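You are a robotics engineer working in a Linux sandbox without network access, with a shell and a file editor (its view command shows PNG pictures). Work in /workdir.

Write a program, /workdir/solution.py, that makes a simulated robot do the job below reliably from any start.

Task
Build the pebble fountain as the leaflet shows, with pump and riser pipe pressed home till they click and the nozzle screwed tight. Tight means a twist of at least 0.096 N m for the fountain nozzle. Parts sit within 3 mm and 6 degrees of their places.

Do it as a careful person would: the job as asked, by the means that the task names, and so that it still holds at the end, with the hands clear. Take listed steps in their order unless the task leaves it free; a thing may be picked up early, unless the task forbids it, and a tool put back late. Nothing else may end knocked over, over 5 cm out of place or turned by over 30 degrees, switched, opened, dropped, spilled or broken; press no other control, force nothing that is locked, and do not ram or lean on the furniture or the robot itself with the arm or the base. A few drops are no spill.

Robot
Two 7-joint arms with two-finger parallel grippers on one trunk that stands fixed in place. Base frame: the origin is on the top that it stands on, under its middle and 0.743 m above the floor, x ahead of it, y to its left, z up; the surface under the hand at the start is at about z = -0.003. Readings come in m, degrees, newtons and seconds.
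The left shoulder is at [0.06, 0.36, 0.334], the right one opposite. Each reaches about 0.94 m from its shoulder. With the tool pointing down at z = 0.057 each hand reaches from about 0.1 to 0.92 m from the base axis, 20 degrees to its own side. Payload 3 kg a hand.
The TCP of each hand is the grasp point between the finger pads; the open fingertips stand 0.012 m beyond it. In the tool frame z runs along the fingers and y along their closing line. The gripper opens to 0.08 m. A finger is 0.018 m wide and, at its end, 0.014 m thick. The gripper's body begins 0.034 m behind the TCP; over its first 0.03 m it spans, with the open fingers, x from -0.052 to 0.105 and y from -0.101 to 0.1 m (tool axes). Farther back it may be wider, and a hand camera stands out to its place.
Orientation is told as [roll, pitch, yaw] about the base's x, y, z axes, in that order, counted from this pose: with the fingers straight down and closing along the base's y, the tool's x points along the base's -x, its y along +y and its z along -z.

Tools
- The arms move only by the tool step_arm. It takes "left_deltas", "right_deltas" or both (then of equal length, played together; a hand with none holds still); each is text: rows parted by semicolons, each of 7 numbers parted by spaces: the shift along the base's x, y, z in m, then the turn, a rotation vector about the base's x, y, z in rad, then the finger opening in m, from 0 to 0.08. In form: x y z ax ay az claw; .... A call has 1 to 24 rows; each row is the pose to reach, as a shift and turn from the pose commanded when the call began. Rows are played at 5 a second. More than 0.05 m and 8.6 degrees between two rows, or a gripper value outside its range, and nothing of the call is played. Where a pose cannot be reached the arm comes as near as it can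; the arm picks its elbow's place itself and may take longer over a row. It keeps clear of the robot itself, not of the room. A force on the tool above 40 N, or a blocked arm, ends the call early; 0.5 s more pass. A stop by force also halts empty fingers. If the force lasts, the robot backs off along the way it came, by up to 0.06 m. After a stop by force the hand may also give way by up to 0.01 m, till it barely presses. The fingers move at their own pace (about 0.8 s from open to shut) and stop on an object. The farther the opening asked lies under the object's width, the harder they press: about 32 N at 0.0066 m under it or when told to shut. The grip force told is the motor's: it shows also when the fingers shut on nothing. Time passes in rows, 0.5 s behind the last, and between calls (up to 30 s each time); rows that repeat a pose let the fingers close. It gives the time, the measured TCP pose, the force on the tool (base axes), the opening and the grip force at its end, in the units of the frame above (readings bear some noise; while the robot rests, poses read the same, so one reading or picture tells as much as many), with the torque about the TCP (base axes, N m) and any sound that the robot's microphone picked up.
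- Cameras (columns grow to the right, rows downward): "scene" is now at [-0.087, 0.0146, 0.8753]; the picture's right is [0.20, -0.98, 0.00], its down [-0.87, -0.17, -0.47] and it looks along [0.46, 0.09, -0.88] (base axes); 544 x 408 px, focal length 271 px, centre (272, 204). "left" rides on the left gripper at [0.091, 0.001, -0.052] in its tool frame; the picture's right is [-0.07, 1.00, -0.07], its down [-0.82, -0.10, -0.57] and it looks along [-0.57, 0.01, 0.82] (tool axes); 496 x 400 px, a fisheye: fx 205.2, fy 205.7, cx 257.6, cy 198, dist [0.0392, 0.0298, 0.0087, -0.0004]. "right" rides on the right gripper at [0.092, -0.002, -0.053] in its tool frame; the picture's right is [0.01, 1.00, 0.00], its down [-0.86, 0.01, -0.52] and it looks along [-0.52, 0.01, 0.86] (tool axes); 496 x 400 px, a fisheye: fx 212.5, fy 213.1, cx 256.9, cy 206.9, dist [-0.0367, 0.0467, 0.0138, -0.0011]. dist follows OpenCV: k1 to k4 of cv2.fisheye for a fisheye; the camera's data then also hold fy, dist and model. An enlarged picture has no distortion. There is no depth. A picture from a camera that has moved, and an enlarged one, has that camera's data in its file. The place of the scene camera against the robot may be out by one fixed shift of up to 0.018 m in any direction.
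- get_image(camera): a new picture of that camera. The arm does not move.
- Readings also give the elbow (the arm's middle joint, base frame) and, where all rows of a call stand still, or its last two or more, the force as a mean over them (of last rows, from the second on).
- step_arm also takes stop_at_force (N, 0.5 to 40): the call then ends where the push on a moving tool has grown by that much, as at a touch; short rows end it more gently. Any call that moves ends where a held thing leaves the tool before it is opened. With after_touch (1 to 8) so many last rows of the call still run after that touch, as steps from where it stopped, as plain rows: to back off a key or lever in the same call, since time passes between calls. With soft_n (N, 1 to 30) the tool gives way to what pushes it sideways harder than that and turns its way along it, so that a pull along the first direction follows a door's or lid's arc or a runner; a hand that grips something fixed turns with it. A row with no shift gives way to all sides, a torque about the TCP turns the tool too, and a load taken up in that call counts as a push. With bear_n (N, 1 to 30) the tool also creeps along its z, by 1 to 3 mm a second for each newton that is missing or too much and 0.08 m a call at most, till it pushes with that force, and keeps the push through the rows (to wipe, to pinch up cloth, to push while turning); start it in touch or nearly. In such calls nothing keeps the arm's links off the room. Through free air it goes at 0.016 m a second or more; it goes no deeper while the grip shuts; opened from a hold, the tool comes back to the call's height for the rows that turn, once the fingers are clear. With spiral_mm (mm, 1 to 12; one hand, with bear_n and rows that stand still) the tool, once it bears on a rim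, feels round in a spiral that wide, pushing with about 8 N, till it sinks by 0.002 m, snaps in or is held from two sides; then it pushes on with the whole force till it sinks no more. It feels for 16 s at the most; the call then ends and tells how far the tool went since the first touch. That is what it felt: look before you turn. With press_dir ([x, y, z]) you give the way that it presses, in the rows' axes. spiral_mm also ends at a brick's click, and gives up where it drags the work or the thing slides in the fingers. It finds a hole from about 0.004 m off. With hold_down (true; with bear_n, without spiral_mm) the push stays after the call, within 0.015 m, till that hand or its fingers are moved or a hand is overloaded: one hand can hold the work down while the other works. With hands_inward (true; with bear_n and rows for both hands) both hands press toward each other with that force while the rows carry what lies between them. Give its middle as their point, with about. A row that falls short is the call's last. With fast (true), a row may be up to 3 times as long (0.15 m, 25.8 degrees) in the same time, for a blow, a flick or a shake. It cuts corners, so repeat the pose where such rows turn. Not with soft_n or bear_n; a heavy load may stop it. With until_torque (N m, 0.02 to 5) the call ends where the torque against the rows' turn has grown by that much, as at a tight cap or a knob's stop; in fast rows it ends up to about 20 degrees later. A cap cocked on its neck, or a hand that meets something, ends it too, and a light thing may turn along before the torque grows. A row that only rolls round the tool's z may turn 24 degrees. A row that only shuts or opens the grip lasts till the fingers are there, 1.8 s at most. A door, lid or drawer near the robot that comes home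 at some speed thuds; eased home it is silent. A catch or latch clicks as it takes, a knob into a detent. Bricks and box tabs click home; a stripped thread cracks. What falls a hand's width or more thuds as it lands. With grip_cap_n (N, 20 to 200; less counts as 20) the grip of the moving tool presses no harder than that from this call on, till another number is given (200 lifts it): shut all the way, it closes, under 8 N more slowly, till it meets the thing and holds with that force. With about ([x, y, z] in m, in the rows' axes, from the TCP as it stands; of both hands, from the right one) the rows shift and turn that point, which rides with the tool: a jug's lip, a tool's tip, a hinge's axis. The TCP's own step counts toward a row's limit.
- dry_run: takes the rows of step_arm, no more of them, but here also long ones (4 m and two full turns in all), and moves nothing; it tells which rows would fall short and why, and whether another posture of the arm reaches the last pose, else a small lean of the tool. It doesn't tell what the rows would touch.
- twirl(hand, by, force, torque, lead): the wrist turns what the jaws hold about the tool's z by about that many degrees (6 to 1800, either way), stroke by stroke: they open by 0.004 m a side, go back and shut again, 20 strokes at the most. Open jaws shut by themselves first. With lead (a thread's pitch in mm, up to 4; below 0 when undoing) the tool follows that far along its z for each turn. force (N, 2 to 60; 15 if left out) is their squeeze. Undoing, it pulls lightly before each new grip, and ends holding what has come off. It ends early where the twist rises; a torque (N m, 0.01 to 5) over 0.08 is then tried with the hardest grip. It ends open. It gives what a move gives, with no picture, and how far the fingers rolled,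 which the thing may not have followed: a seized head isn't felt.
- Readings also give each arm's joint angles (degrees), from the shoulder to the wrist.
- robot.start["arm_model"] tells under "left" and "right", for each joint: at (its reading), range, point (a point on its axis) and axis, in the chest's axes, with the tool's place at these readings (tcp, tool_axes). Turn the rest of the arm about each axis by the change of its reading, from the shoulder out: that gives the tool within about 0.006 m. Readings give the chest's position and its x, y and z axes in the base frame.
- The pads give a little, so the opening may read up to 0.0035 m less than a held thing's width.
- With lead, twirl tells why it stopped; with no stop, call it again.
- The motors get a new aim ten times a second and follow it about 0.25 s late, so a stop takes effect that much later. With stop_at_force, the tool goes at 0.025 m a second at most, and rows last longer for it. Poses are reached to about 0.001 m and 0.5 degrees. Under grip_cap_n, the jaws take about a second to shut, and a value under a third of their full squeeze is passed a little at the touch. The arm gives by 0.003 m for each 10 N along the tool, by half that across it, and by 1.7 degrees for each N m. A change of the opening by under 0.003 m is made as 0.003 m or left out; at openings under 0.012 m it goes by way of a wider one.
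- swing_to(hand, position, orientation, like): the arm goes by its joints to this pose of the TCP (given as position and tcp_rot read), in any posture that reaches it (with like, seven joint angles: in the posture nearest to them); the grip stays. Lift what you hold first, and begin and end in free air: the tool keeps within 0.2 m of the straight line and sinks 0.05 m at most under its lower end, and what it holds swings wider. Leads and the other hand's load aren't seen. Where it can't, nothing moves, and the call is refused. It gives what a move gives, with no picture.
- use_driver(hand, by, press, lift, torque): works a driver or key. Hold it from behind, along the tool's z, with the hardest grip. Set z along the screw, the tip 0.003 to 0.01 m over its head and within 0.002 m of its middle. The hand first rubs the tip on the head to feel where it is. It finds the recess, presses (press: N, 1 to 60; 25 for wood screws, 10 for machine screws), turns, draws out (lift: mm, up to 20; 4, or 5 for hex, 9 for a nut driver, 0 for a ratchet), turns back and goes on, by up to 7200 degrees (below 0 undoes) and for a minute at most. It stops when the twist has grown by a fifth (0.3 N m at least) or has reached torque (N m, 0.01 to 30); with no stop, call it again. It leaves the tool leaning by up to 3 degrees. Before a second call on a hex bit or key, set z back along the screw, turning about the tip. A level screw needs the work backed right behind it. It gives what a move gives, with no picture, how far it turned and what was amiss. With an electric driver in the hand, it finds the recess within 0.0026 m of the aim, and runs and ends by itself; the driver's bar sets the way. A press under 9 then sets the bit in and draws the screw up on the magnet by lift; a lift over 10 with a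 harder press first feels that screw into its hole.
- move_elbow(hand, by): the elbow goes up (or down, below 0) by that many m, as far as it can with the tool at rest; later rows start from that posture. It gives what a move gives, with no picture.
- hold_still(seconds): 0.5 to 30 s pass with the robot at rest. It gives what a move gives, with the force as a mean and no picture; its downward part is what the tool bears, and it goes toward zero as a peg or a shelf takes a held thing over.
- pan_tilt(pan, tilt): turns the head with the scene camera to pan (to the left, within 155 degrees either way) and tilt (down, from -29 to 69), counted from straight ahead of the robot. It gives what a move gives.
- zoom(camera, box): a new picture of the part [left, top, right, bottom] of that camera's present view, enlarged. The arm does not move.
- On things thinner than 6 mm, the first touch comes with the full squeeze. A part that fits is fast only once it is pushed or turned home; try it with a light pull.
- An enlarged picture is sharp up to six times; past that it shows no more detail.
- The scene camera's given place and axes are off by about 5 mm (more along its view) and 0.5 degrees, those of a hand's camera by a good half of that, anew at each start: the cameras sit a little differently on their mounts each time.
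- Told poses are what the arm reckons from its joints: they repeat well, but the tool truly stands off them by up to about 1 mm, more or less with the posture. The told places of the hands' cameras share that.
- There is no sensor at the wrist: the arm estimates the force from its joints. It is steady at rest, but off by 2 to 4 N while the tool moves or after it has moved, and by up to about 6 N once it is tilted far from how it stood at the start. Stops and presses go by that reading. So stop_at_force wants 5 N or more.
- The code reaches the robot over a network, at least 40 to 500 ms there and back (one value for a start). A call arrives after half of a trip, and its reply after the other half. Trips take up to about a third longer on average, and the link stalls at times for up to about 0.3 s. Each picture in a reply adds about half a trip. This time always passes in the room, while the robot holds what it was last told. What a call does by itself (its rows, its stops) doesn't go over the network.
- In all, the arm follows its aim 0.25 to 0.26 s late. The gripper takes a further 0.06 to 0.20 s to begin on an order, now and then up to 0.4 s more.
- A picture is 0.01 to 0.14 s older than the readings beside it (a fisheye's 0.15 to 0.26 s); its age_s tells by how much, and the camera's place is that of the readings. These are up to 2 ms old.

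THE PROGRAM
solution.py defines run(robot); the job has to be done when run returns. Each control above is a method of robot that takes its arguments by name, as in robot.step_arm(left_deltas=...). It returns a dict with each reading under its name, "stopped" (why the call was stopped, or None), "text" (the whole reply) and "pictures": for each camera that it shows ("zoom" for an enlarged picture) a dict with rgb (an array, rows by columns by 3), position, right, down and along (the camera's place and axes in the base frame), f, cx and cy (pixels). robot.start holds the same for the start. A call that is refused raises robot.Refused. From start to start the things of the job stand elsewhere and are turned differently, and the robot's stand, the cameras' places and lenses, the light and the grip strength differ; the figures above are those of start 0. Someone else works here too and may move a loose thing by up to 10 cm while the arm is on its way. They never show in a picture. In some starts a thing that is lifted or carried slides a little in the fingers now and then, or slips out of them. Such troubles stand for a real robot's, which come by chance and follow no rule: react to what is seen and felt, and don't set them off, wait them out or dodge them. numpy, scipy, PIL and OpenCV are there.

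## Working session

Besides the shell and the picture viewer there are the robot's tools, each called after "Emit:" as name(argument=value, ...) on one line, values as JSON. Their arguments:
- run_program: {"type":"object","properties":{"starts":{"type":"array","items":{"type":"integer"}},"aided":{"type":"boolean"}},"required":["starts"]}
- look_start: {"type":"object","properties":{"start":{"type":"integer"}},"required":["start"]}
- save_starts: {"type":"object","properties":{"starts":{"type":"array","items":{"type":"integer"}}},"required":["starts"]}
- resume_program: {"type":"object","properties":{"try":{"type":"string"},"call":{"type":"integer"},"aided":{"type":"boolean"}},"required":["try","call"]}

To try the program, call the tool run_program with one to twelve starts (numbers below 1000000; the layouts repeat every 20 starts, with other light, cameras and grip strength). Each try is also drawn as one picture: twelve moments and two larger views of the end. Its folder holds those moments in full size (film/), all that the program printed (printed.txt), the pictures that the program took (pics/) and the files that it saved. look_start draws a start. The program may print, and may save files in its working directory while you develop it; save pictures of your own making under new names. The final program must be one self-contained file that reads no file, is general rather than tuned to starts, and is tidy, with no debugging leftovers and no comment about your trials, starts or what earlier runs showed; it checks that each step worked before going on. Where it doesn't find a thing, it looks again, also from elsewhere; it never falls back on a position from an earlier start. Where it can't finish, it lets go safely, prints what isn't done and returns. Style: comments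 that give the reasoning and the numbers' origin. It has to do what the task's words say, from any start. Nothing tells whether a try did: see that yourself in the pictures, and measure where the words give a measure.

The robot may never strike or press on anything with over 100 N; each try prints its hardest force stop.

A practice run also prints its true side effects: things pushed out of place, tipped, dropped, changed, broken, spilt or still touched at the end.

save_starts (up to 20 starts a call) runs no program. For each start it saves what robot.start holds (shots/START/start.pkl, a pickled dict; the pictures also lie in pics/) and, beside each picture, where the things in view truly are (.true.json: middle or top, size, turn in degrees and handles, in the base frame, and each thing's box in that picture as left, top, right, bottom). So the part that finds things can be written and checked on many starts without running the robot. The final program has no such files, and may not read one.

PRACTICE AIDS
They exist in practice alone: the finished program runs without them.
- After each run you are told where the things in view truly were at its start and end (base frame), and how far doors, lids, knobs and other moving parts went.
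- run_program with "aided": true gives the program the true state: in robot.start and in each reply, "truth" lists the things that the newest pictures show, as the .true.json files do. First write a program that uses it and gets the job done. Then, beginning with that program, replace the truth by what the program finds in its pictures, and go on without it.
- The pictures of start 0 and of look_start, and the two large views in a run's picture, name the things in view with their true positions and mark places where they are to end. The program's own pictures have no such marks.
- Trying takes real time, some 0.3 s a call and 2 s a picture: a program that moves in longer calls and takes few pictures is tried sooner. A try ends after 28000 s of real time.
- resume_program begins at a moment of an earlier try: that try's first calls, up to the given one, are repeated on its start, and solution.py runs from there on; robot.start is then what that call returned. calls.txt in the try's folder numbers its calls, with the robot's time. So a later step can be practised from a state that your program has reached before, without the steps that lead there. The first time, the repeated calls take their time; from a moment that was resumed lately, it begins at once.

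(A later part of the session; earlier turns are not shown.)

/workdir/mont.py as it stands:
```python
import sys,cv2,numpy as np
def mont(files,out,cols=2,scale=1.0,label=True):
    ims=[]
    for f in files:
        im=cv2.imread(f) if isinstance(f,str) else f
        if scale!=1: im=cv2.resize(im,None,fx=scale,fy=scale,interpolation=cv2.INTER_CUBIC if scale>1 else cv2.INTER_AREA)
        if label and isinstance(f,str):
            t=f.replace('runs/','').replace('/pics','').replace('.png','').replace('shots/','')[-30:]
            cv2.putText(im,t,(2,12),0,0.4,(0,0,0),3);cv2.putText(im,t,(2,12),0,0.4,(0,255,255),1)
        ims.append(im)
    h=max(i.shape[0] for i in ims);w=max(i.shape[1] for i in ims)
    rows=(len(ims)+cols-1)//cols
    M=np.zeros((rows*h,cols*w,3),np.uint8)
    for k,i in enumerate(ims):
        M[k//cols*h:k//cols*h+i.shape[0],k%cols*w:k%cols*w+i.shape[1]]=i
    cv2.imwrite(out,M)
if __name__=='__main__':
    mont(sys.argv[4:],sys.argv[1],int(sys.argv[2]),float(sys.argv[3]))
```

View /workdir/tmp/a.png

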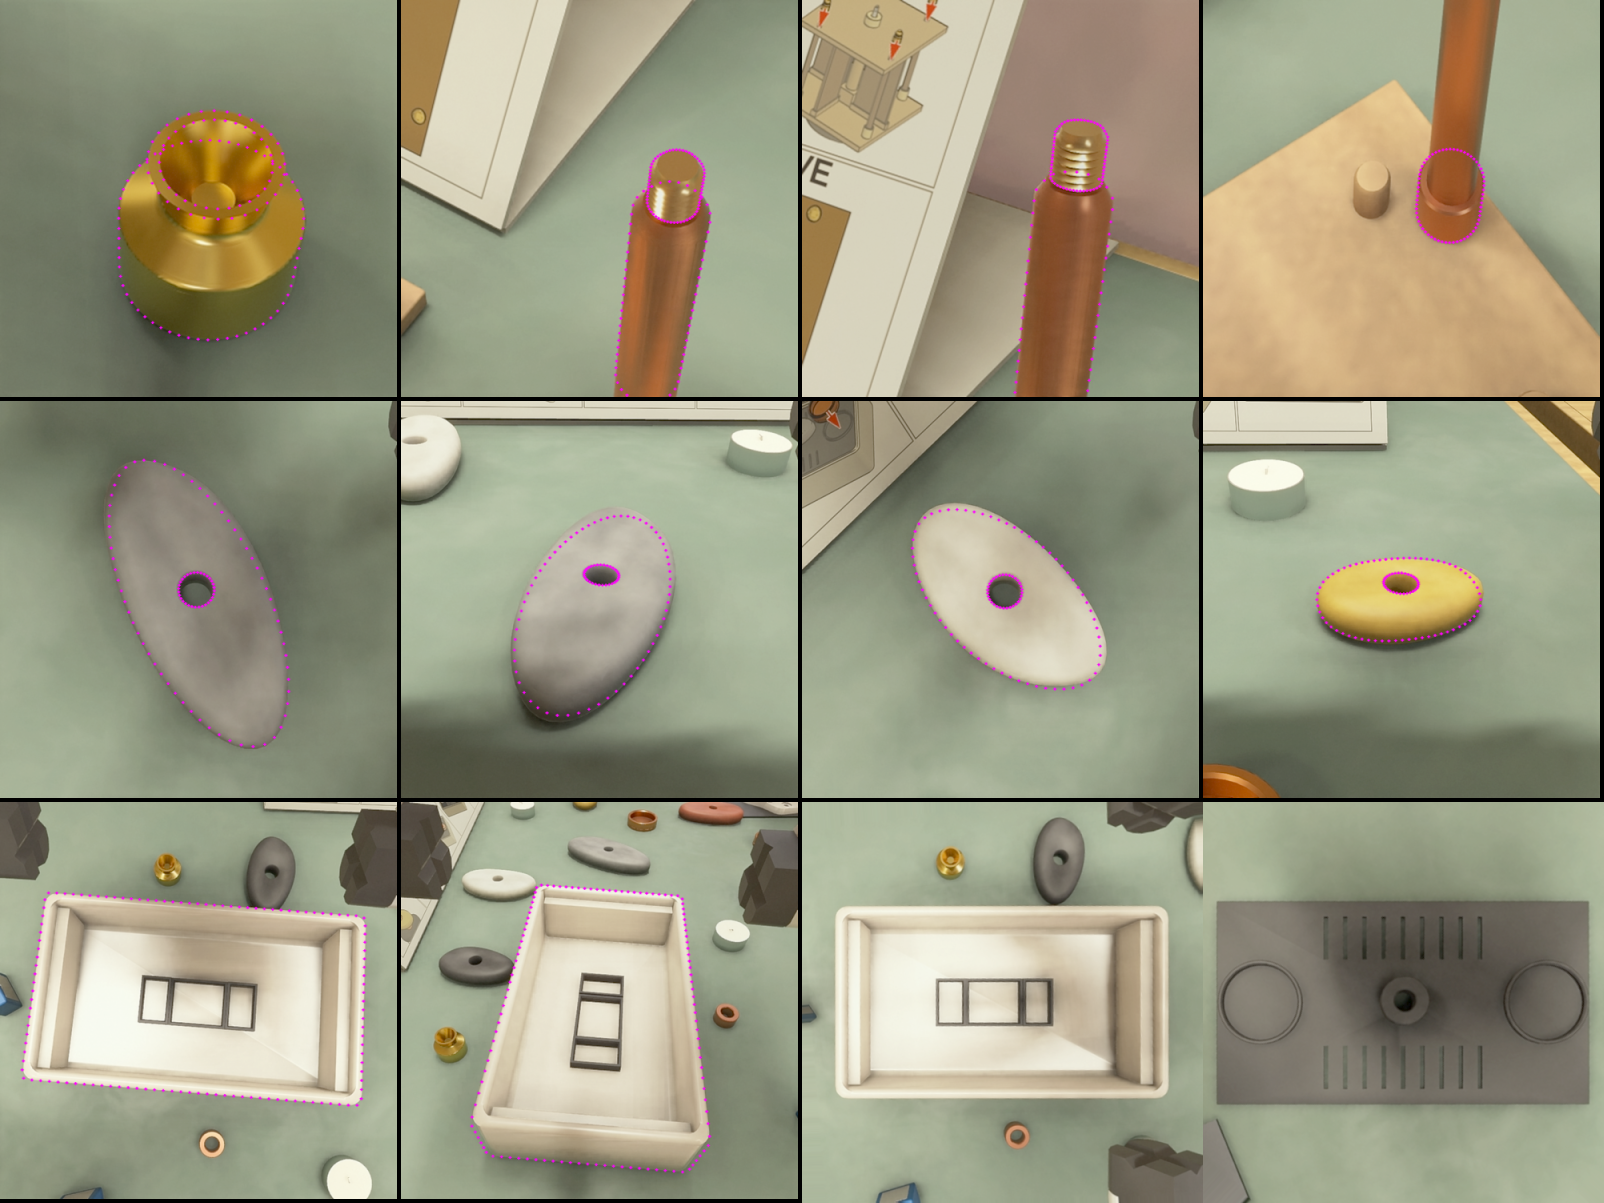

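```bash
cd /workdir
python3 - <<'E'
import cv2,numpy as np
from mont import mont
im=cv2.imread('runs/004_start0/pics/002_zoom.png')[::-1,::-1].copy()
src=np.float32([[62,161],[394,207],[368,377],[47,323]])
k=3.6;dst=np.float32([[0,0],[251,0],[251,145],[0,145]])*k+10
w=cv2.warpPerspective(im,cv2.getPerspectiveTransform(src,dst),(924,542),flags=cv2.INTER_CUBIC)
w=(255*np.clip(w/140.,0,1)**.7).astype(np.uint8)
c=(462,271)
w2=w.copy()
for (a,b),ang,col in (((58,25.5),0,(255,255,0)),((50,24.5),25,(255,0,255)),((43.5,23),-20,(0,255,0)),((36.5,21),15,(0,255,255)),((31,19.5),-10,(255,0,0))):
    cv2.ellipse(w2,c,(int(a*k),int(b*k)),-ang,0,360,col,1)
cr=[]
for i,(x,y) in zip(range(20,26),((1138,292),(1070,222),(1230,186),(1372,96),(1176,274),(1172,248))):
    m=cv2.imread(f'tmp/m{i}.png');cr.append(cv2.resize(m[y-40:y+40,x-50:x+50],None,fx=2.4,fy=2.4,interpolation=cv2.INTER_CUBIC))
top=np.hstack([cv2.resize(x[121:421,222:702],None,fx=1.5,fy=1.5,interpolation=cv2.INTER_CUBIC) for x in (w,w2)])
cv2.imwrite('tmp/a.png',np.vstack([top,np.hstack(cr)]));cv2.imwrite('tmp/leaf.png',w)
E
```

```text
(no output)
```

View /workdir/tmp/a.png

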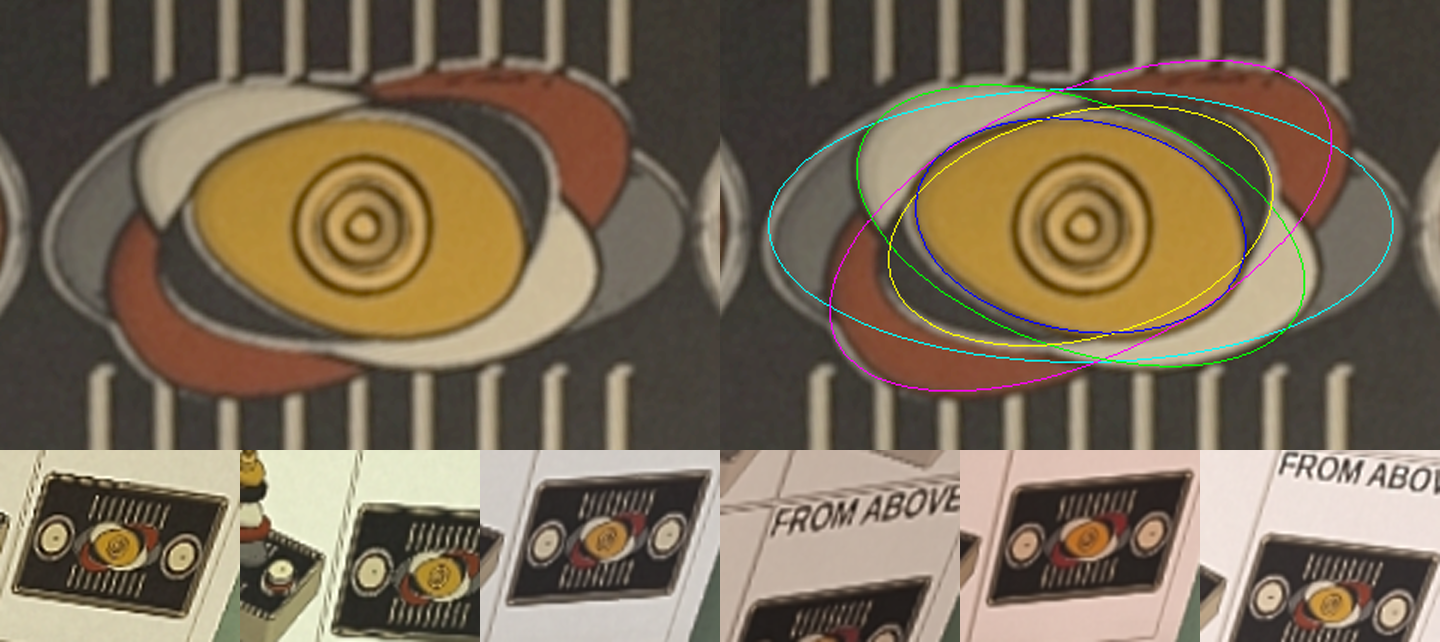

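```bash
cd /workdir && ls -la && wc src/*
```

```text
total 84
drwxr-xr-x  8 agent agent  4096 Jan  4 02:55 .
drwxr-xr-x 22 root  root   4096 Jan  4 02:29 ..
-rw-r--r--  1 agent agent  2314 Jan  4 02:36 base0.py
-rw-r--r--  1 agent agent  2700 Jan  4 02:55 dims.py
-rw-r--r--  1 agent agent   911 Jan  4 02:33 mont.py
drwxr-xr-x  2 agent agent  4096 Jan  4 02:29 pics
drwxr-xr-x 21 agent agent  4096 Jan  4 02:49 runs
drwxr-xr-x 22 agent agent  4096 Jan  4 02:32 shots
-rw-r--r--  1 agent agent 13777 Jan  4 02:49 solution.py
drwxr-xr-x  2 agent agent  4096 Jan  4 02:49 src
drwxr-xr-x  3 agent agent  4096 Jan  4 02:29 start0
-rw-r--r--  1 agent agent   973 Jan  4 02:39 t1.py
-rw-r--r--  1 agent agent   777 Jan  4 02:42 t2.py
-rw-r--r--  1 agent agent   398 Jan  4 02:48 t3.py
-rw-r--r--  1 agent agent  2026 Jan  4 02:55 t4.py
drwxr-xr-x  2 agent agent  4096 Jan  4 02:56 tmp
-rw-r--r--  1 agent agent   240 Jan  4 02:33 truth.py
  181   895  6674 src/10_kin.py
   46   240  2117 src/20_cam.py
   90   535  3970 src/30_fit.py
  317  1670 12761 total
```

```bash
cd /workdir && cat src/10_kin.py src/20_cam.py src/30_fit.py
```

```text
import numpy as np
import cv2
from scipy import ndimage, optimize
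from scipy.spatial import cKDTree
from scipy.spatial.transform import Rotation

UP = np.array([0.0, 0.0, 1.0])
FINGERS_DOWN = np.diag([-1.0, 1.0, -1.0])
HANDS = ("left", "right")


class Trouble(Exception):
    """A step did not work out; the caller may try it again."""


# ---------------------------------------------------------------- geometry

def unit(v):
    v = np.asarray(v, float)
    return v / np.maximum(np.linalg.norm(v, axis=-1, keepdims=True), 1e-12)


def wrap(angle, period=360.0):
    return (angle + period / 2) % period - period / 2


def turn(axis, degrees):
    """Rotation matrices about one axis, for any array of angles."""
    k = np.cross(np.eye(3), axis)
    a = np.radians(degrees)[..., None, None]
    return np.eye(3) + np.sin(a) * k + (1 - np.cos(a)) * (k @ k)


def pose(position=(0, 0, 0), rotation=np.eye(3)):
    T = np.eye(4)
    T[:3, :3], T[:3, 3] = rotation, position
    return T


def upright(position, yaw=0.0):
    return pose(position, turn(UP, yaw))


def shifted(T, by):
    return pose(T[:3, 3] + by, T[:3, :3])


def inverse(T):
    return pose(-T[:3, :3].T @ T[:3, 3], T[:3, :3].T)


def apply(T, points):
    return np.asarray(points, float) @ T[:3, :3].T + T[:3, 3]


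def yaw_of(T):
    return np.degrees(np.arctan2(T[1, 0], T[0, 0]))


def tilt_of(T):
    return np.degrees(np.arccos(np.clip(T[2, 2], -1, 1)))


def rotvec(R):
    return Rotation.from_matrix(R).as_rotvec()


def from_rotvec(v):
    return Rotation.from_rotvec(v).as_matrix()


def tool_axes(yaw, lean=0.0):
    """Fingers down, leaning about their closing line; lean > 0 raises the camera's side."""
    return turn(UP, yaw) @ turn([0, 1, 0], lean) @ FINGERS_DOWN


def angle_about(axis, u, v):
    """The angle about axis that takes u to v."""
    cos = np.sum(u * v, -1) - (u @ axis) * (v @ axis)
    return np.degrees(np.arctan2(np.cross(u, v) @ axis, cos))


def two_angles(a, b, u, v, branch):
    """Angles with turn(a) @ turn(b) @ u = v (Paden-Kahan 2); NaN where there are none."""
    u, v, ab, normal = unit(u), unit(v), a @ b, np.cross(a, b)
    s = (ab * (u @ b) - v @ a) / (ab * ab - 1)
    t = (ab * (v @ a) - u @ b) / (ab * ab - 1)
    rest = (1 - s * s - t * t - 2 * s * t * ab) / (normal @ normal)
    r = branch * np.sqrt(np.where(rest >= 0, rest, np.nan))
    between = s[..., None] * a + t[..., None] * b + r[..., None] * normal
    return angle_about(a, between, v), angle_about(b, u, between)


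def rotate(R, v):
    return (R @ v[..., None])[..., 0]


def transposed(R):
    return np.swapaxes(R, -1, -2)


class Kinematics:
    """One arm's model, from robot.start["arm_model"]. Joint angles are in degrees."""

    def __init__(self, start, hand):
        model = start["arm_model"][hand]
        chest = np.array(start["chest position"])
        self.at = np.array(model["at"])
        self.low, self.high = np.array(model["range"]).T
        self.points = np.array(model["point"]) + chest
        self.axes = unit(model["axis"])
        axes = Rotation.from_matrix(np.array(model["tool_axes"]).T).as_matrix()
        self.tool = pose(np.array(model["tcp"]) + chest, axes)
        self.shoulder = self.points[1]

    def forward(self, q):
        """Tool poses, joint points and joint axes for postures q (n by 7)."""
        q = np.atleast_2d(q)
        R, p = np.tile(np.eye(3), (len(q), 1, 1)), np.zeros((len(q), 3))
        points, axes = [], []
        for point, axis, angle in zip(self.points, self.axes, (q - self.at).T):
            points.append(R @ point + p)
            axes.append(R @ axis)
            R = R @ turn(axis, angle)
            p = points[-1] - R @ point
        T = np.tile(np.eye(4), (len(q), 1, 1))
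        T[:, :3, :3], T[:, :3, 3] = R, p
        return T @ self.tool, np.stack(points, 1), np.stack(axes, 1)

    def jacobian(self, q):
        T, points, axes = self.forward(q)
        linear = np.cross(axes, T[:, None, :3, 3] - points)
        return T, transposed(np.concatenate([linear, axes], 2))

    def postures(self, T, step=6.0):
        """All postures that reach T, with the last joint sampled every `step` degrees."""
        a, shoulder, elbow, wrist = self.axes, self.shoulder, self.points[3], self.points[5]
        t7 = np.arange(self.low[6] + 3, self.high[6] - 3, step) - self.at[6]
        G = T @ inverse(self.tool)
        R = G[:3, :3] @ turn(a[6], -t7)
        reach = apply(G, self.points[6]) + R @ (wrist - self.points[6]) - shoulder
        # The distance from shoulder to wrist sets the elbow; it keeps the side it bends to.
        upper, fore = shoulder - elbow, wrist - elbow
        cos = (upper @ upper + fore @ fore - np.sum(reach**2, 1))
        cos /= 2 * np.linalg.norm(upper) * np.linalg.norm(fore)
        bend = angle_about(a[3], upper, fore)
        t4 = np.sign(bend) * np.degrees(np.arccos(np.where(abs(cos) <= 1, cos, np.nan))) - bend
        R4 = turn(a[3], t4)
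        found = []
        for wrist_branch in (1, -1):
            t5, t6 = two_angles(a[4], a[5], rotate(transposed(R), -reach),
                                transposed(R4) @ upper - fore, wrist_branch)
            R3 = R @ transposed(R4 @ turn(a[4], t5) @ turn(a[5], t6))
            for shoulder_branch in (1, -1):
                t1, t2 = two_angles(a[0], a[1], a[2], R3 @ a[2], shoulder_branch)
                rest = transposed(turn(a[0], t1) @ turn(a[1], t2)) @ R3
                t3 = angle_about(a[2], a[3], rest @ a[3])
                found.append(np.stack([t1, t2, t3, t4, t5, t6, t7], 1))
        middle = (self.low + self.high) / 2
        q = np.concatenate(found)
        q = middle + wrap(q[np.isfinite(q).all(1)] + self.at - middle)
        return q[self.slack(q) > 1]

    def slack(self, q):
        """Degrees left to the nearest joint end."""
        return np.minimum(q - self.low, self.high - q).min(-1)

    def follow(self, q, by):
        """The postures after a straight shift of the tool with least joint motion; NaN if out of reach."""
        q = np.atleast_2d(q).copy()
        first = self.forward(q)[0]
        steps = int(np.linalg.norm(by) / 0.02) + 1
        for k in range(1, steps + 3):
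            T, J = self.jacobian(q)
            E = first[:, :3, :3] @ transposed(T[:, :3, :3])
            twist = (E - transposed(E))[:, [2, 0, 1], [1, 2, 0]] / 2
            error = np.c_[first[:, :3, 3] + np.multiply(by, min(k / steps, 1)) - T[:, :3, 3], twist]
            pull = np.linalg.solve(J @ transposed(J) + 1e-5 * np.eye(6), error[..., None])
            q += np.degrees((transposed(J) @ pull)[..., 0])
        q[np.linalg.norm(error, axis=1) > 0.002] = np.nan
        return q


# ---------------------------------------------------------------- pictures

DARK_LEVEL = 12.0  # grey levels added before the logarithm, to keep down the grain in the dark
# Hue counts double against lightness: an edge in hue is never a shadow's.
OPPONENT = np.array([[1 / 3, 1 / 3, 1 / 3], [1.5, -1.5, 0], [0.5, 0.5, -1]], np.float32)


class Picture:
    """A picture with its camera. `mount` is the correction to the camera's told pose."""

    def __init__(self, data, mount=np.eye(4), tool=None, opening=0.0):
        self.rgb = np.ascontiguousarray(data["rgb"], np.uint8)
        self.size = np.array(self.rgb.shape[1::-1])
        self.told = pose(data["position"], np.array([data["right"], data["down"], data["along"]]).T)
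        self.T = self.told @ mount
        self.focal = np.array([data["f"], data.get("fy", data["f"])])
        self.centre = np.array([data["cx"], data["cy"]]) - 0.5  # told from the picture's corner
        self.dist = data.get("dist")
        self.tool, self.opening = tool, opening

    @property
    def eye(self):
        return self.T[:3, 3]

    def project(self, points):
        """Pixels of base-frame points; those behind the camera land far outside."""
        c = (np.asarray(points, float) - self.eye) @ self.T[:3, :3]
        if self.dist is None:
            return self.centre + self.focal * c[..., :2] / np.maximum(c[..., 2:], 1e-4)
        r = np.hypot(c[..., 0], c[..., 1]) + 1e-12
        a = np.minimum(np.arctan2(r, c[..., 2]), 1.6)
        a = a * np.polyval(np.r_[self.dist[::-1], 1], a * a)
        return self.centre + self.focal * c[..., :2] * (a / r)[..., None]

    def holds(self, pixels, margin=0):
        return np.all((pixels >= margin) & (pixels <= self.size - 1 - margin), -1)

    def sample(self, pixels, image=None):
        return cv2.remap(self.rgb if image is None else image,
                         np.clip(pixels, -9, 9999).astype(np.float32), None, cv2.INTER_LINEAR,
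                         borderMode=cv2.BORDER_REPLICATE)

    def smooth(self, blur=1.0):
        return cv2.GaussianBlur(self.rgb.astype(np.float32), (0, 0), blur)


# ---------------------------------------------------------------- edge models

def circle(radius, z, n=48, x=0.0, squash=1.0):
    a = np.arange(n) * 2 * np.pi / n
    return np.c_[x + radius * np.cos(a), squash * radius * np.sin(a), np.full(n, float(z))]


def rectangle(hx, hy, z, x=0.0):
    return np.array([[x + hx, hy, z], [x - hx, hy, z], [x - hx, -hy, z], [x + hx, -hy, z]], float)


def lathe(*profile):
    return np.concatenate([circle(r, z) for r, z in profile])


def rounded_box(hx, hy, height, radius):
    ball = np.concatenate([circle(radius * np.cos(a), radius * np.sin(a), 12)
                           for a in np.radians(np.arange(-90, 91, 30))])
    corners = np.r_[rectangle(hx - radius, hy - radius, radius),
                    rectangle(hx - radius, hy - radius, height - radius)]
    return (corners[:, None] + ball).reshape(-1, 3)


def along_loop(corners, n, view=np.zeros(3)):
    """n points on a closed polygon, evenly spaced as seen along `view`, with its directions there."""
    sides = np.roll(corners, -1, 0) - corners
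    lengths = np.linalg.norm(sides - np.outer(sides @ view, view), axis=1)
    ends = np.cumsum(lengths)
    at = (np.arange(n) + 0.5) * ends[-1] / n
    i = np.searchsorted(ends, at)
    return corners[i] + sides[i] * (1 - (ends[i] - at) / lengths[i])[:, None], unit(sides[i])


def outline(cloud, n=64):
    """The silhouette of a convex cloud, as a function of the eye's place."""
    def edges(eye):
        view = unit(cloud.mean(0) - eye)
        side = unit(np.cross(view, [0.6, 0.8, 0] if abs(view[2]) > 0.5 else UP))
        c = (cloud - eye) @ np.array([side, np.cross(view, side), view]).T
        hull = cv2.convexHull(np.float32(1000 * c[:, :2] / c[:, 2:]), returnPoints=False)
        return along_loop(cloud[hull[:, 0]], n, view)
    return edges


def rim(corners, n=32, side=0):
    """A level edge: all of it, or only where its outside (1) or inside (-1) faces the eye."""
    points, directions = along_loop(corners, n)

    def edges(eye):
        keep = side * np.sum(np.cross(directions, UP) * (eye - points), 1) >= 0
        return points[keep], directions[keep]
    return edges


def model_edges(shape, T, scale, picture):
    """Points and directions, in the base frame, of a shape (a list of edges in mm) at pose T."""
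    size = scale / 1000
    found = [edges(apply(inverse(T), picture.eye) / size) for edges in shape]
    points, directions = (np.concatenate(x) for x in zip(*found))
    return apply(T, points * size), directions @ T[:3, :3].T


def edge_pixels(picture, points, directions):
    pixels = picture.project(points)
    tangents = unit(picture.project(points + 1e-4 * directions) - pixels)
    return pixels, tangents[..., ::-1] * [1, -1]


def pixels_per_mm(picture, point):
    view = unit(point - picture.eye)
    across = np.cross(view, picture.T[:3, :2].T)
    steps = picture.project(point + 0.001 * unit(across)) - picture.project(point)
    return np.linalg.norm(steps, axis=1).mean()


def seek_edges(picture, image, pixels, normals, reach):
    """Along each normal, the offset (px) and contrast of the best edge within about `reach` px."""
    steps = np.arange(-int(2 * reach) - 2, int(2 * reach) + 3.0)
    line = pixels[:, None] + steps[:, None] * normals[:, None]
    tangents = (normals[:, ::-1] * [1, -1])[:, None]
    profile = sum(picture.sample(line + k * tangents, image) for k in (-2, 0, 2)) / 3
    slope = np.linalg.norm((profile[:, 2:] - profile[:, :-2]) @ OPPONENT.T, axis=2)
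    before, here, after = slope[:, :-2], slope[:, 1:-1], slope[:, 2:]
    steps = steps[2:-2]
    worth = here * (here >= before) * (here >= after) / (profile[:, 2:-2].mean(2) + DARK_LEVEL)
    pick = np.arange(len(pixels)), np.argmax(np.sqrt(worth) * np.exp(-0.5 * (steps / reach) ** 2), 1)
    bend = np.maximum(2 * here[pick] - before[pick] - after[pick], 1e-6)
    return steps[pick[1]] + np.clip((after[pick] - before[pick]) / (2 * bend), -1, 1), worth[pick]
```

```bash
cd /workdir && cat base0.py && cat dims.py && cat solution.py | tail -120
```

```text
import numpy as np, cv2, time, pickle
from scipy.spatial.transform import Rotation as Rot
R0=np.diag([-1.,1,-1])
def RR(yaw,pitch=0,roll=0): return Rot.from_euler('xyz',[roll,pitch,yaw],degrees=True).as_matrix()@R0
class B:
    def __init__(s,robot):
        s.r=robot; s.last=robot.start; s.claw={h:robot.start[h+'_gripper_width'] for h in('left','right')}
    def pose(s,h):
        e=s.last[h+'_tcp_rot']
        return np.array(s.last[h+'_position']),RR(e[2],e[1],e[0])
    def show(s,h,tag=''):
        L=s.last
        print(tag,h,L['clock'],L[h+'_position'],L[h+'_tcp_rot'],'F',L[h+'_contact_force'],'T',L[h+'_wrist_torque'],'w',L[h+'_gripper_width'],L[h+'_gripper_force'],'q',L[h+'_joint angles'],L['stopped'],{k:v for k,v in L.items() if k not in s.r.start})
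    def move(s,h,p=None,R=None,claw=None,step=.045,hold=0,**kw):
        p0,Ra=s.pose(h)
        if p is None: p=p0
        if R is None: R=Ra
        if claw is not None: s.claw[h]=claw
        d=np.array(p)-p0; w=Rot.from_matrix(R@Ra.T).as_rotvec()
        n=int(max(1,np.ceil(np.linalg.norm(d)/step),np.ceil(np.degrees(np.linalg.norm(w))/8)))
        k=0
        while k<n:
            m=min(24-hold,n-k)
            rows=[np.r_[d*j/n,w*j/n,s.claw[h]] for j in range(1,m+1)]
            rows+=[rows[-1]]*hold
            s.last=s.r.step_arm(**{h+'_deltas':';'.join(' '.join('%.5f'%v for v in r) for r in rows)},**kw)
            k+=m
            if s.last['stopped']: break
        return s.last
def proj(c,P):
    d=np.atleast_2d(P)-np.array(c['position']); x,y,z=d@c['right'],d@c['down'],d@c['along']
    if 'dist' in c:
        r=np.hypot(x,y)+1e-12; t=np.arctan2(r,z); k=c['dist']; td=t*(1+k[0]*t**2+k[1]*t**4+k[2]*t**6+k[3]*t**8)
        return np.c_[c['cx']+c['f']*td*x/r,c['cy']+c['fy']*td*y/r]
    return np.c_[c['cx']+c['f']*x/z,c['cy']+c['f']*y/z]
def back(c,u,v,z):
    d=np.array(c['right'])*(u-c['cx'])/c['f']+np.array(c['down'])*(v-c['cy'])/c['f']+np.array(c['along'])
    return np.array(c['position'])+d*(z-c['position'][2])/d[2]
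def zoomat(robot,h,P,size):
    c=robot.get_image(camera=h)['pictures'][h]
    u,v=proj(c,P)[0]
    H,W=c['rgb'].shape[:2]; u=np.clip(u,size/2,W-size/2); v=np.clip(v,size/2,H-size/2)
    return robot.zoom(camera=h,box=[int(u-size/2),int(v-size/2),int(u+size/2),int(v+size/2)])['pictures']['zoom']
exec(open('src/10_kin.py').read());exec(open('src/20_cam.py').read());exec(open('src/30_fit.py').read())
import pickle,sys
from mont import mont
np.set_printoptions(suppress=True,precision=2,linewidth=200)
D=pickle.load(open('runs/009_start20/dims.pkl','rb'))
def M(m): return pose(np.array(m[:3])/1000,from_rotvec(np.radians(m[3:])))
def measure(items,mount,freemount=False,reaches=(3,2,1.5,1,.6,.4,.3,.3)):
    # items: dict(name, idx, build, p=[x,y,z,yaw,dims...], sig)
    sizes=[len(i['p']) for i in items]
    x=np.concatenate([mount]+[i['p'] for i in items]).astype(float);x0=x.copy()
    sig=np.concatenate([[3,3,3,.4,.4,.4] if freemount else [1e-4]*6]+[i.get('sig',[5,5,5,10]+[2]*(len(i['p'])-4)) for i in items])
    pics=[[Picture(D[i['name']][j][0]) for j in i['idx']] for i in items]
    F=[[p.smooth(1.0) for p in ps] for ps in pics]
    def geo(x):
        out=[];o=6
        for it,ps,n in zip(items,pics,sizes):
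            p=x[o:o+n];o+=n;sh=it['build'](*p[4:]);T=upright(p[:3]/1000,p[3])
            for pic in ps:
                pic.T=pic.told@M(x[:6]);out.append((pic,T)+edge_pixels(pic,*model_edges(sh,T,1,pic)))
        return out
    FF=sum(F,[])
    for reach in reaches:
        obs=[]
        for (pic,T,px,nm),f in zip(geo(x),FF):
            k=pixels_per_mm(pic,T[:3,3]);ok=pic.holds(px,5);px,nm=px[ok],nm[ok]
            off,c=seek_edges(pic,f,px,nm,max(1.5,reach*k));obs.append((px+off[:,None]*nm,nm,c/(c+.05),k))
        def res(x):
            r=[]
            for (pic,T,px,nm),(o,on,w,k) in zip(geo(x),obs):
                j=cKDTree(np.c_[px,nm*20]).query(np.c_[o,on*20])[1];r.append(np.sum((o-px[j])*nm[j],1)*w/max(k*reach*.3,.4))
            return np.concatenate(r+[(x-x0)/sig])
        for it in range(3):
            r=res(x);fr=np.where(sig>1e-3)[0];J=np.array([np.clip((res(x+.002*np.eye(len(x))[i])-r)/.002,-300,300) for i in fr]).T
            w=1/(1+r*r);w[-len(x):]=1;w[:-len(x)][abs(J[:-len(x)]).max(1)>=100]=0
            x[fr]-=np.linalg.solve(J.T@(J*w[:,None]),J.T@(w*r))
    o=6
    for it,n in zip(items,sizes): it['p']=x[o:o+n];o+=n;print(it['name'],it['p'])
    ims=[]
    for pic,T,px,nm in geo(x):
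        im=(255*(pic.rgb[:,:,::-1]/255.)**.6).astype(np.uint8)
        for u in px:
            if pic.holds(u): cv2.circle(im,tuple((u*16).round().astype(int)),20,(255,0,255),-1,cv2.LINE_AA,4)
        ims.append(im[::-1,::-1].copy())
    return x[:6],ims
def rect(name,j,mount,c,z,half,res):
    p=Picture(D[name][j][0],M(mount));a=np.arange(-half,half+res/2,res);X,Y=np.meshgrid(a,a)
    im=p.sample(p.project(apply(upright(np.r_[c[:2],0]/1000,c[2]),np.stack([X,-Y,0*X+z],-1)/1000)))
    return (255*(im[:,:,::-1]/255.)**.6).astype(np.uint8)
        cos /= 2 * np.linalg.norm(upper) * np.linalg.norm(fore)
        bend = angle_about(a[3], upper, fore)
        t4 = np.sign(bend) * np.degrees(np.arccos(np.where(abs(cos) <= 1, cos, np.nan))) - bend
        R4 = turn(a[3], t4)
        found = []
        for wrist_branch in (1, -1):
            t5, t6 = two_angles(a[4], a[5], rotate(transposed(R), -reach),
                                transposed(R4) @ upper - fore, wrist_branch)
            R3 = R @ transposed(R4 @ turn(a[4], t5) @ turn(a[5], t6))
            for shoulder_branch in (1, -1):
                t1, t2 = two_angles(a[0], a[1], a[2], R3 @ a[2], shoulder_branch)
                rest = transposed(turn(a[0], t1) @ turn(a[1], t2)) @ R3
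                t3 = angle_about(a[2], a[3], rest @ a[3])
                found.append(np.stack([t1, t2, t3, t4, t5, t6, t7], 1))
        middle = (self.low + self.high) / 2
        q = np.concatenate(found)
        q = middle + wrap(q[np.isfinite(q).all(1)] + self.at - middle)
        return q[self.slack(q) > 1]

    def slack(self, q):
        """Degrees left to the nearest joint end."""
        return np.minimum(q - self.low, self.high - q).min(-1)

    def follow(self, q, by):
        """The postures after a straight shift of the tool with least joint motion; NaN if out of reach."""
        q = np.atleast_2d(q).copy()
        first = self.forward(q)[0]
        steps = int(np.linalg.norm(by) / 0.02) + 1
        for k in range(1, steps + 3):
            T, J = self.jacobian(q)
            E = first[:, :3, :3] @ transposed(T[:, :3, :3])
            twist = (E - transposed(E))[:, [2, 0, 1], [1, 2, 0]] / 2
            error = np.c_[first[:, :3, 3] + np.multiply(by, min(k / steps, 1)) - T[:, :3, 3], twist]
            pull = np.linalg.solve(J @ transposed(J) + 1e-5 * np.eye(6), error[..., None])
            q += np.degrees((transposed(J) @ pull)[..., 0])
        q[np.linalg.norm(error, axis=1) > 0.002] = np.nan
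        return q


# ---------------------------------------------------------------- pictures

class Picture:
    """A picture with its camera. `mount` is the correction to the camera's told pose."""

    def __init__(self, data, mount=np.eye(4), tool=None, opening=0.0):
        self.rgb = np.ascontiguousarray(data["rgb"], np.uint8)
        self.size = np.array(self.rgb.shape[1::-1])
        self.told = pose(data["position"], np.array([data["right"], data["down"], data["along"]]).T)
        self.T = self.told @ mount
        self.focal = np.array([data["f"], data.get("fy", data["f"])])
        self.centre = np.array([data["cx"], data["cy"]]) - 0.5  # told from the picture's corner
        self.dist = data.get("dist")
        self.tool, self.opening = tool, opening

    @property
    def eye(self):
        return self.T[:3, 3]

    def project(self, points):
        """Pixels of base-frame points; those behind the camera land far outside."""
        c = (np.asarray(points, float) - self.eye) @ self.T[:3, :3]
        if self.dist is None:
            return self.centre + self.focal * c[..., :2] / np.maximum(c[..., 2:], 1e-4)
        r = np.hypot(c[..., 0], c[..., 1]) + 1e-12
        a = np.minimum(np.arctan2(r, c[..., 2]), 1.6)
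        a = a * np.polyval(np.r_[self.dist[::-1], 1], a * a)
        return self.centre + self.focal * c[..., :2] * (a / r)[..., None]

    def holds(self, pixels, margin=0):
        return np.all((pixels >= margin) & (pixels <= self.size - 1 - margin), -1)

    def sample(self, pixels, image=None):
        return cv2.remap(self.rgb if image is None else image,
                         np.clip(pixels, -9, 9999).astype(np.float32), None, cv2.INTER_LINEAR,
                         borderMode=cv2.BORDER_REPLICATE)
def run(robot):
    K={h:Kinematics(robot.start,h) for h in HANDS}
    b=B(robot)
    cam=Picture(robot.start['pictures']['left']); mount=inverse(pose(*b.pose('left')))@cam.told
    def swing(h,q):
        T=K[h].forward(q)[0][0]
        b.last=robot.swing_to(hand=h,position=T[:3,3].tolist(),orientation=Rotation.from_matrix(T[:3,:3]@FINGERS_DOWN).as_euler('xyz',degrees=True).tolist(),like=[float(v) for v in q])
    b.move('right',[.5,-.33,.42]);swing('right',[-35,-35,0,130,0,85,0])
    D={};k=K['left'];seen={}
    def view(name,P,yaw,lean,dist,size,extra=()):
        R=tool_axes(yaw,lean);C=pose((0,0,0),R)@mount
        T=pose(np.array(P)-dist*C[:3,2]-C[:3,3],R)
        up=max(0,.3-T[2,3])
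        q=k.postures(T)
        if not len(q): return print('no',name,yaw,lean)
        q2=k.follow(q,[0,0,up]); sl=np.nan_to_num(np.minimum(k.slack(q),k.slack(q2)),nan=-99)
        i=np.argmax(np.minimum(sl,12)-.03*abs(q-k.at)[:,:6].sum(1))
        if sl[i]<4: return print('no',name,yaw,lean)
        p,_=b.pose('left');b.move('left',[p[0],p[1],max(.3,p[2])])
        try: swing('left',q2[i])
        except robot.Refused as e: return print(name,yaw,lean,e)
        b.move('left',T[:3,3],R,hold=4)
        for PP,ss in ((P,size),)+tuple(extra):
            cam.T=pose(*b.pose('left'))@mount;u,v=cam.project(PP);s=ss/dist*cam.focal[0]/2
            r=robot.zoom(camera='left',box=[int(max(0,u-s)),int(max(0,v-s)),int(min(496,u+s)),int(min(400,v+s))])
            D.setdefault(name,[]).append((r['pictures']['zoom'],pose(*b.pose('left'))))
            for t in r['truth']:
                if t['name'] not in seen: seen[t['name']]=t
    V=lambda y0:[(y0,30),(y0+90,0),(y0-90,0),(y0,-20),(y0+150,30)]
    for y,l in V(-10)+[(-100,30),(80,30),(-10,0),(170,0)]: view('basin',[.407,.142,.003],y,l,.2,.12,[([.407,.142,.03],.31)])
    for y,l in V(-60): view('pump',[.1846,-.042,.015],y,l,.16,.08)
    for y,l in V(-60): view('light',[.246,.032,.005],y,l,.16,.06)
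    for y,l in V(-60): view('cup',[.297,-.242,.005],y,l,.16,.07)
    for n,P in (('grey',[.361,-.14,.005]),('red',[.183,-.261,.005]),('white',[.506,-.077,.005]),('black',[.519,.063,.005]),('yellow',[.379,-.317,.005])):
        for y,l in ((-60,25),(-20,-15)): view(n,P,y,l,.2,.14)
    for y,l in V(-20): view('nozzle',[.536,.163,.007],y,l,.17,.055)
    for y,l in V(0): view('filter',[.433,.315,.014],y,l,.17,.07)
    for y,l in [(-60,25),(-60,-20),(0,0),(-100,0)]: view('ring',[.287,.141,.003],y,l,.17,.05)
    for y,l,d in [(-10,30,.35),(-100,30,.35),(-100,0,.35),(-10,10,.3)]: view('basin',[.407,.142,.003],y,l,d,.12,[([.407,.142,.03],.31)])
    for y,l in [(20,0),(-60,0),(20,-25),(-60,-25),(70,-10)]: view('pipe',[.5965,.558,.165],y,l,.17,.06,[([.5965,.558,.01],.05),([.5965,.558,.1],.15)])
    for y,l in V(20)+[(-150,-20),(-120,0),(170,-10)]: view('deck',[.295,.474,.003],y,l,.3,.28,[([.295,.474,.01],.09)])
    pickle.dump(D,open('dims.pkl','wb'))
    for n,t in seen.items():
        if 'pump' in n or 'pipe' in n or 'nozz' in n or 'yell' in n: print(t)
    print(list(seen))
```

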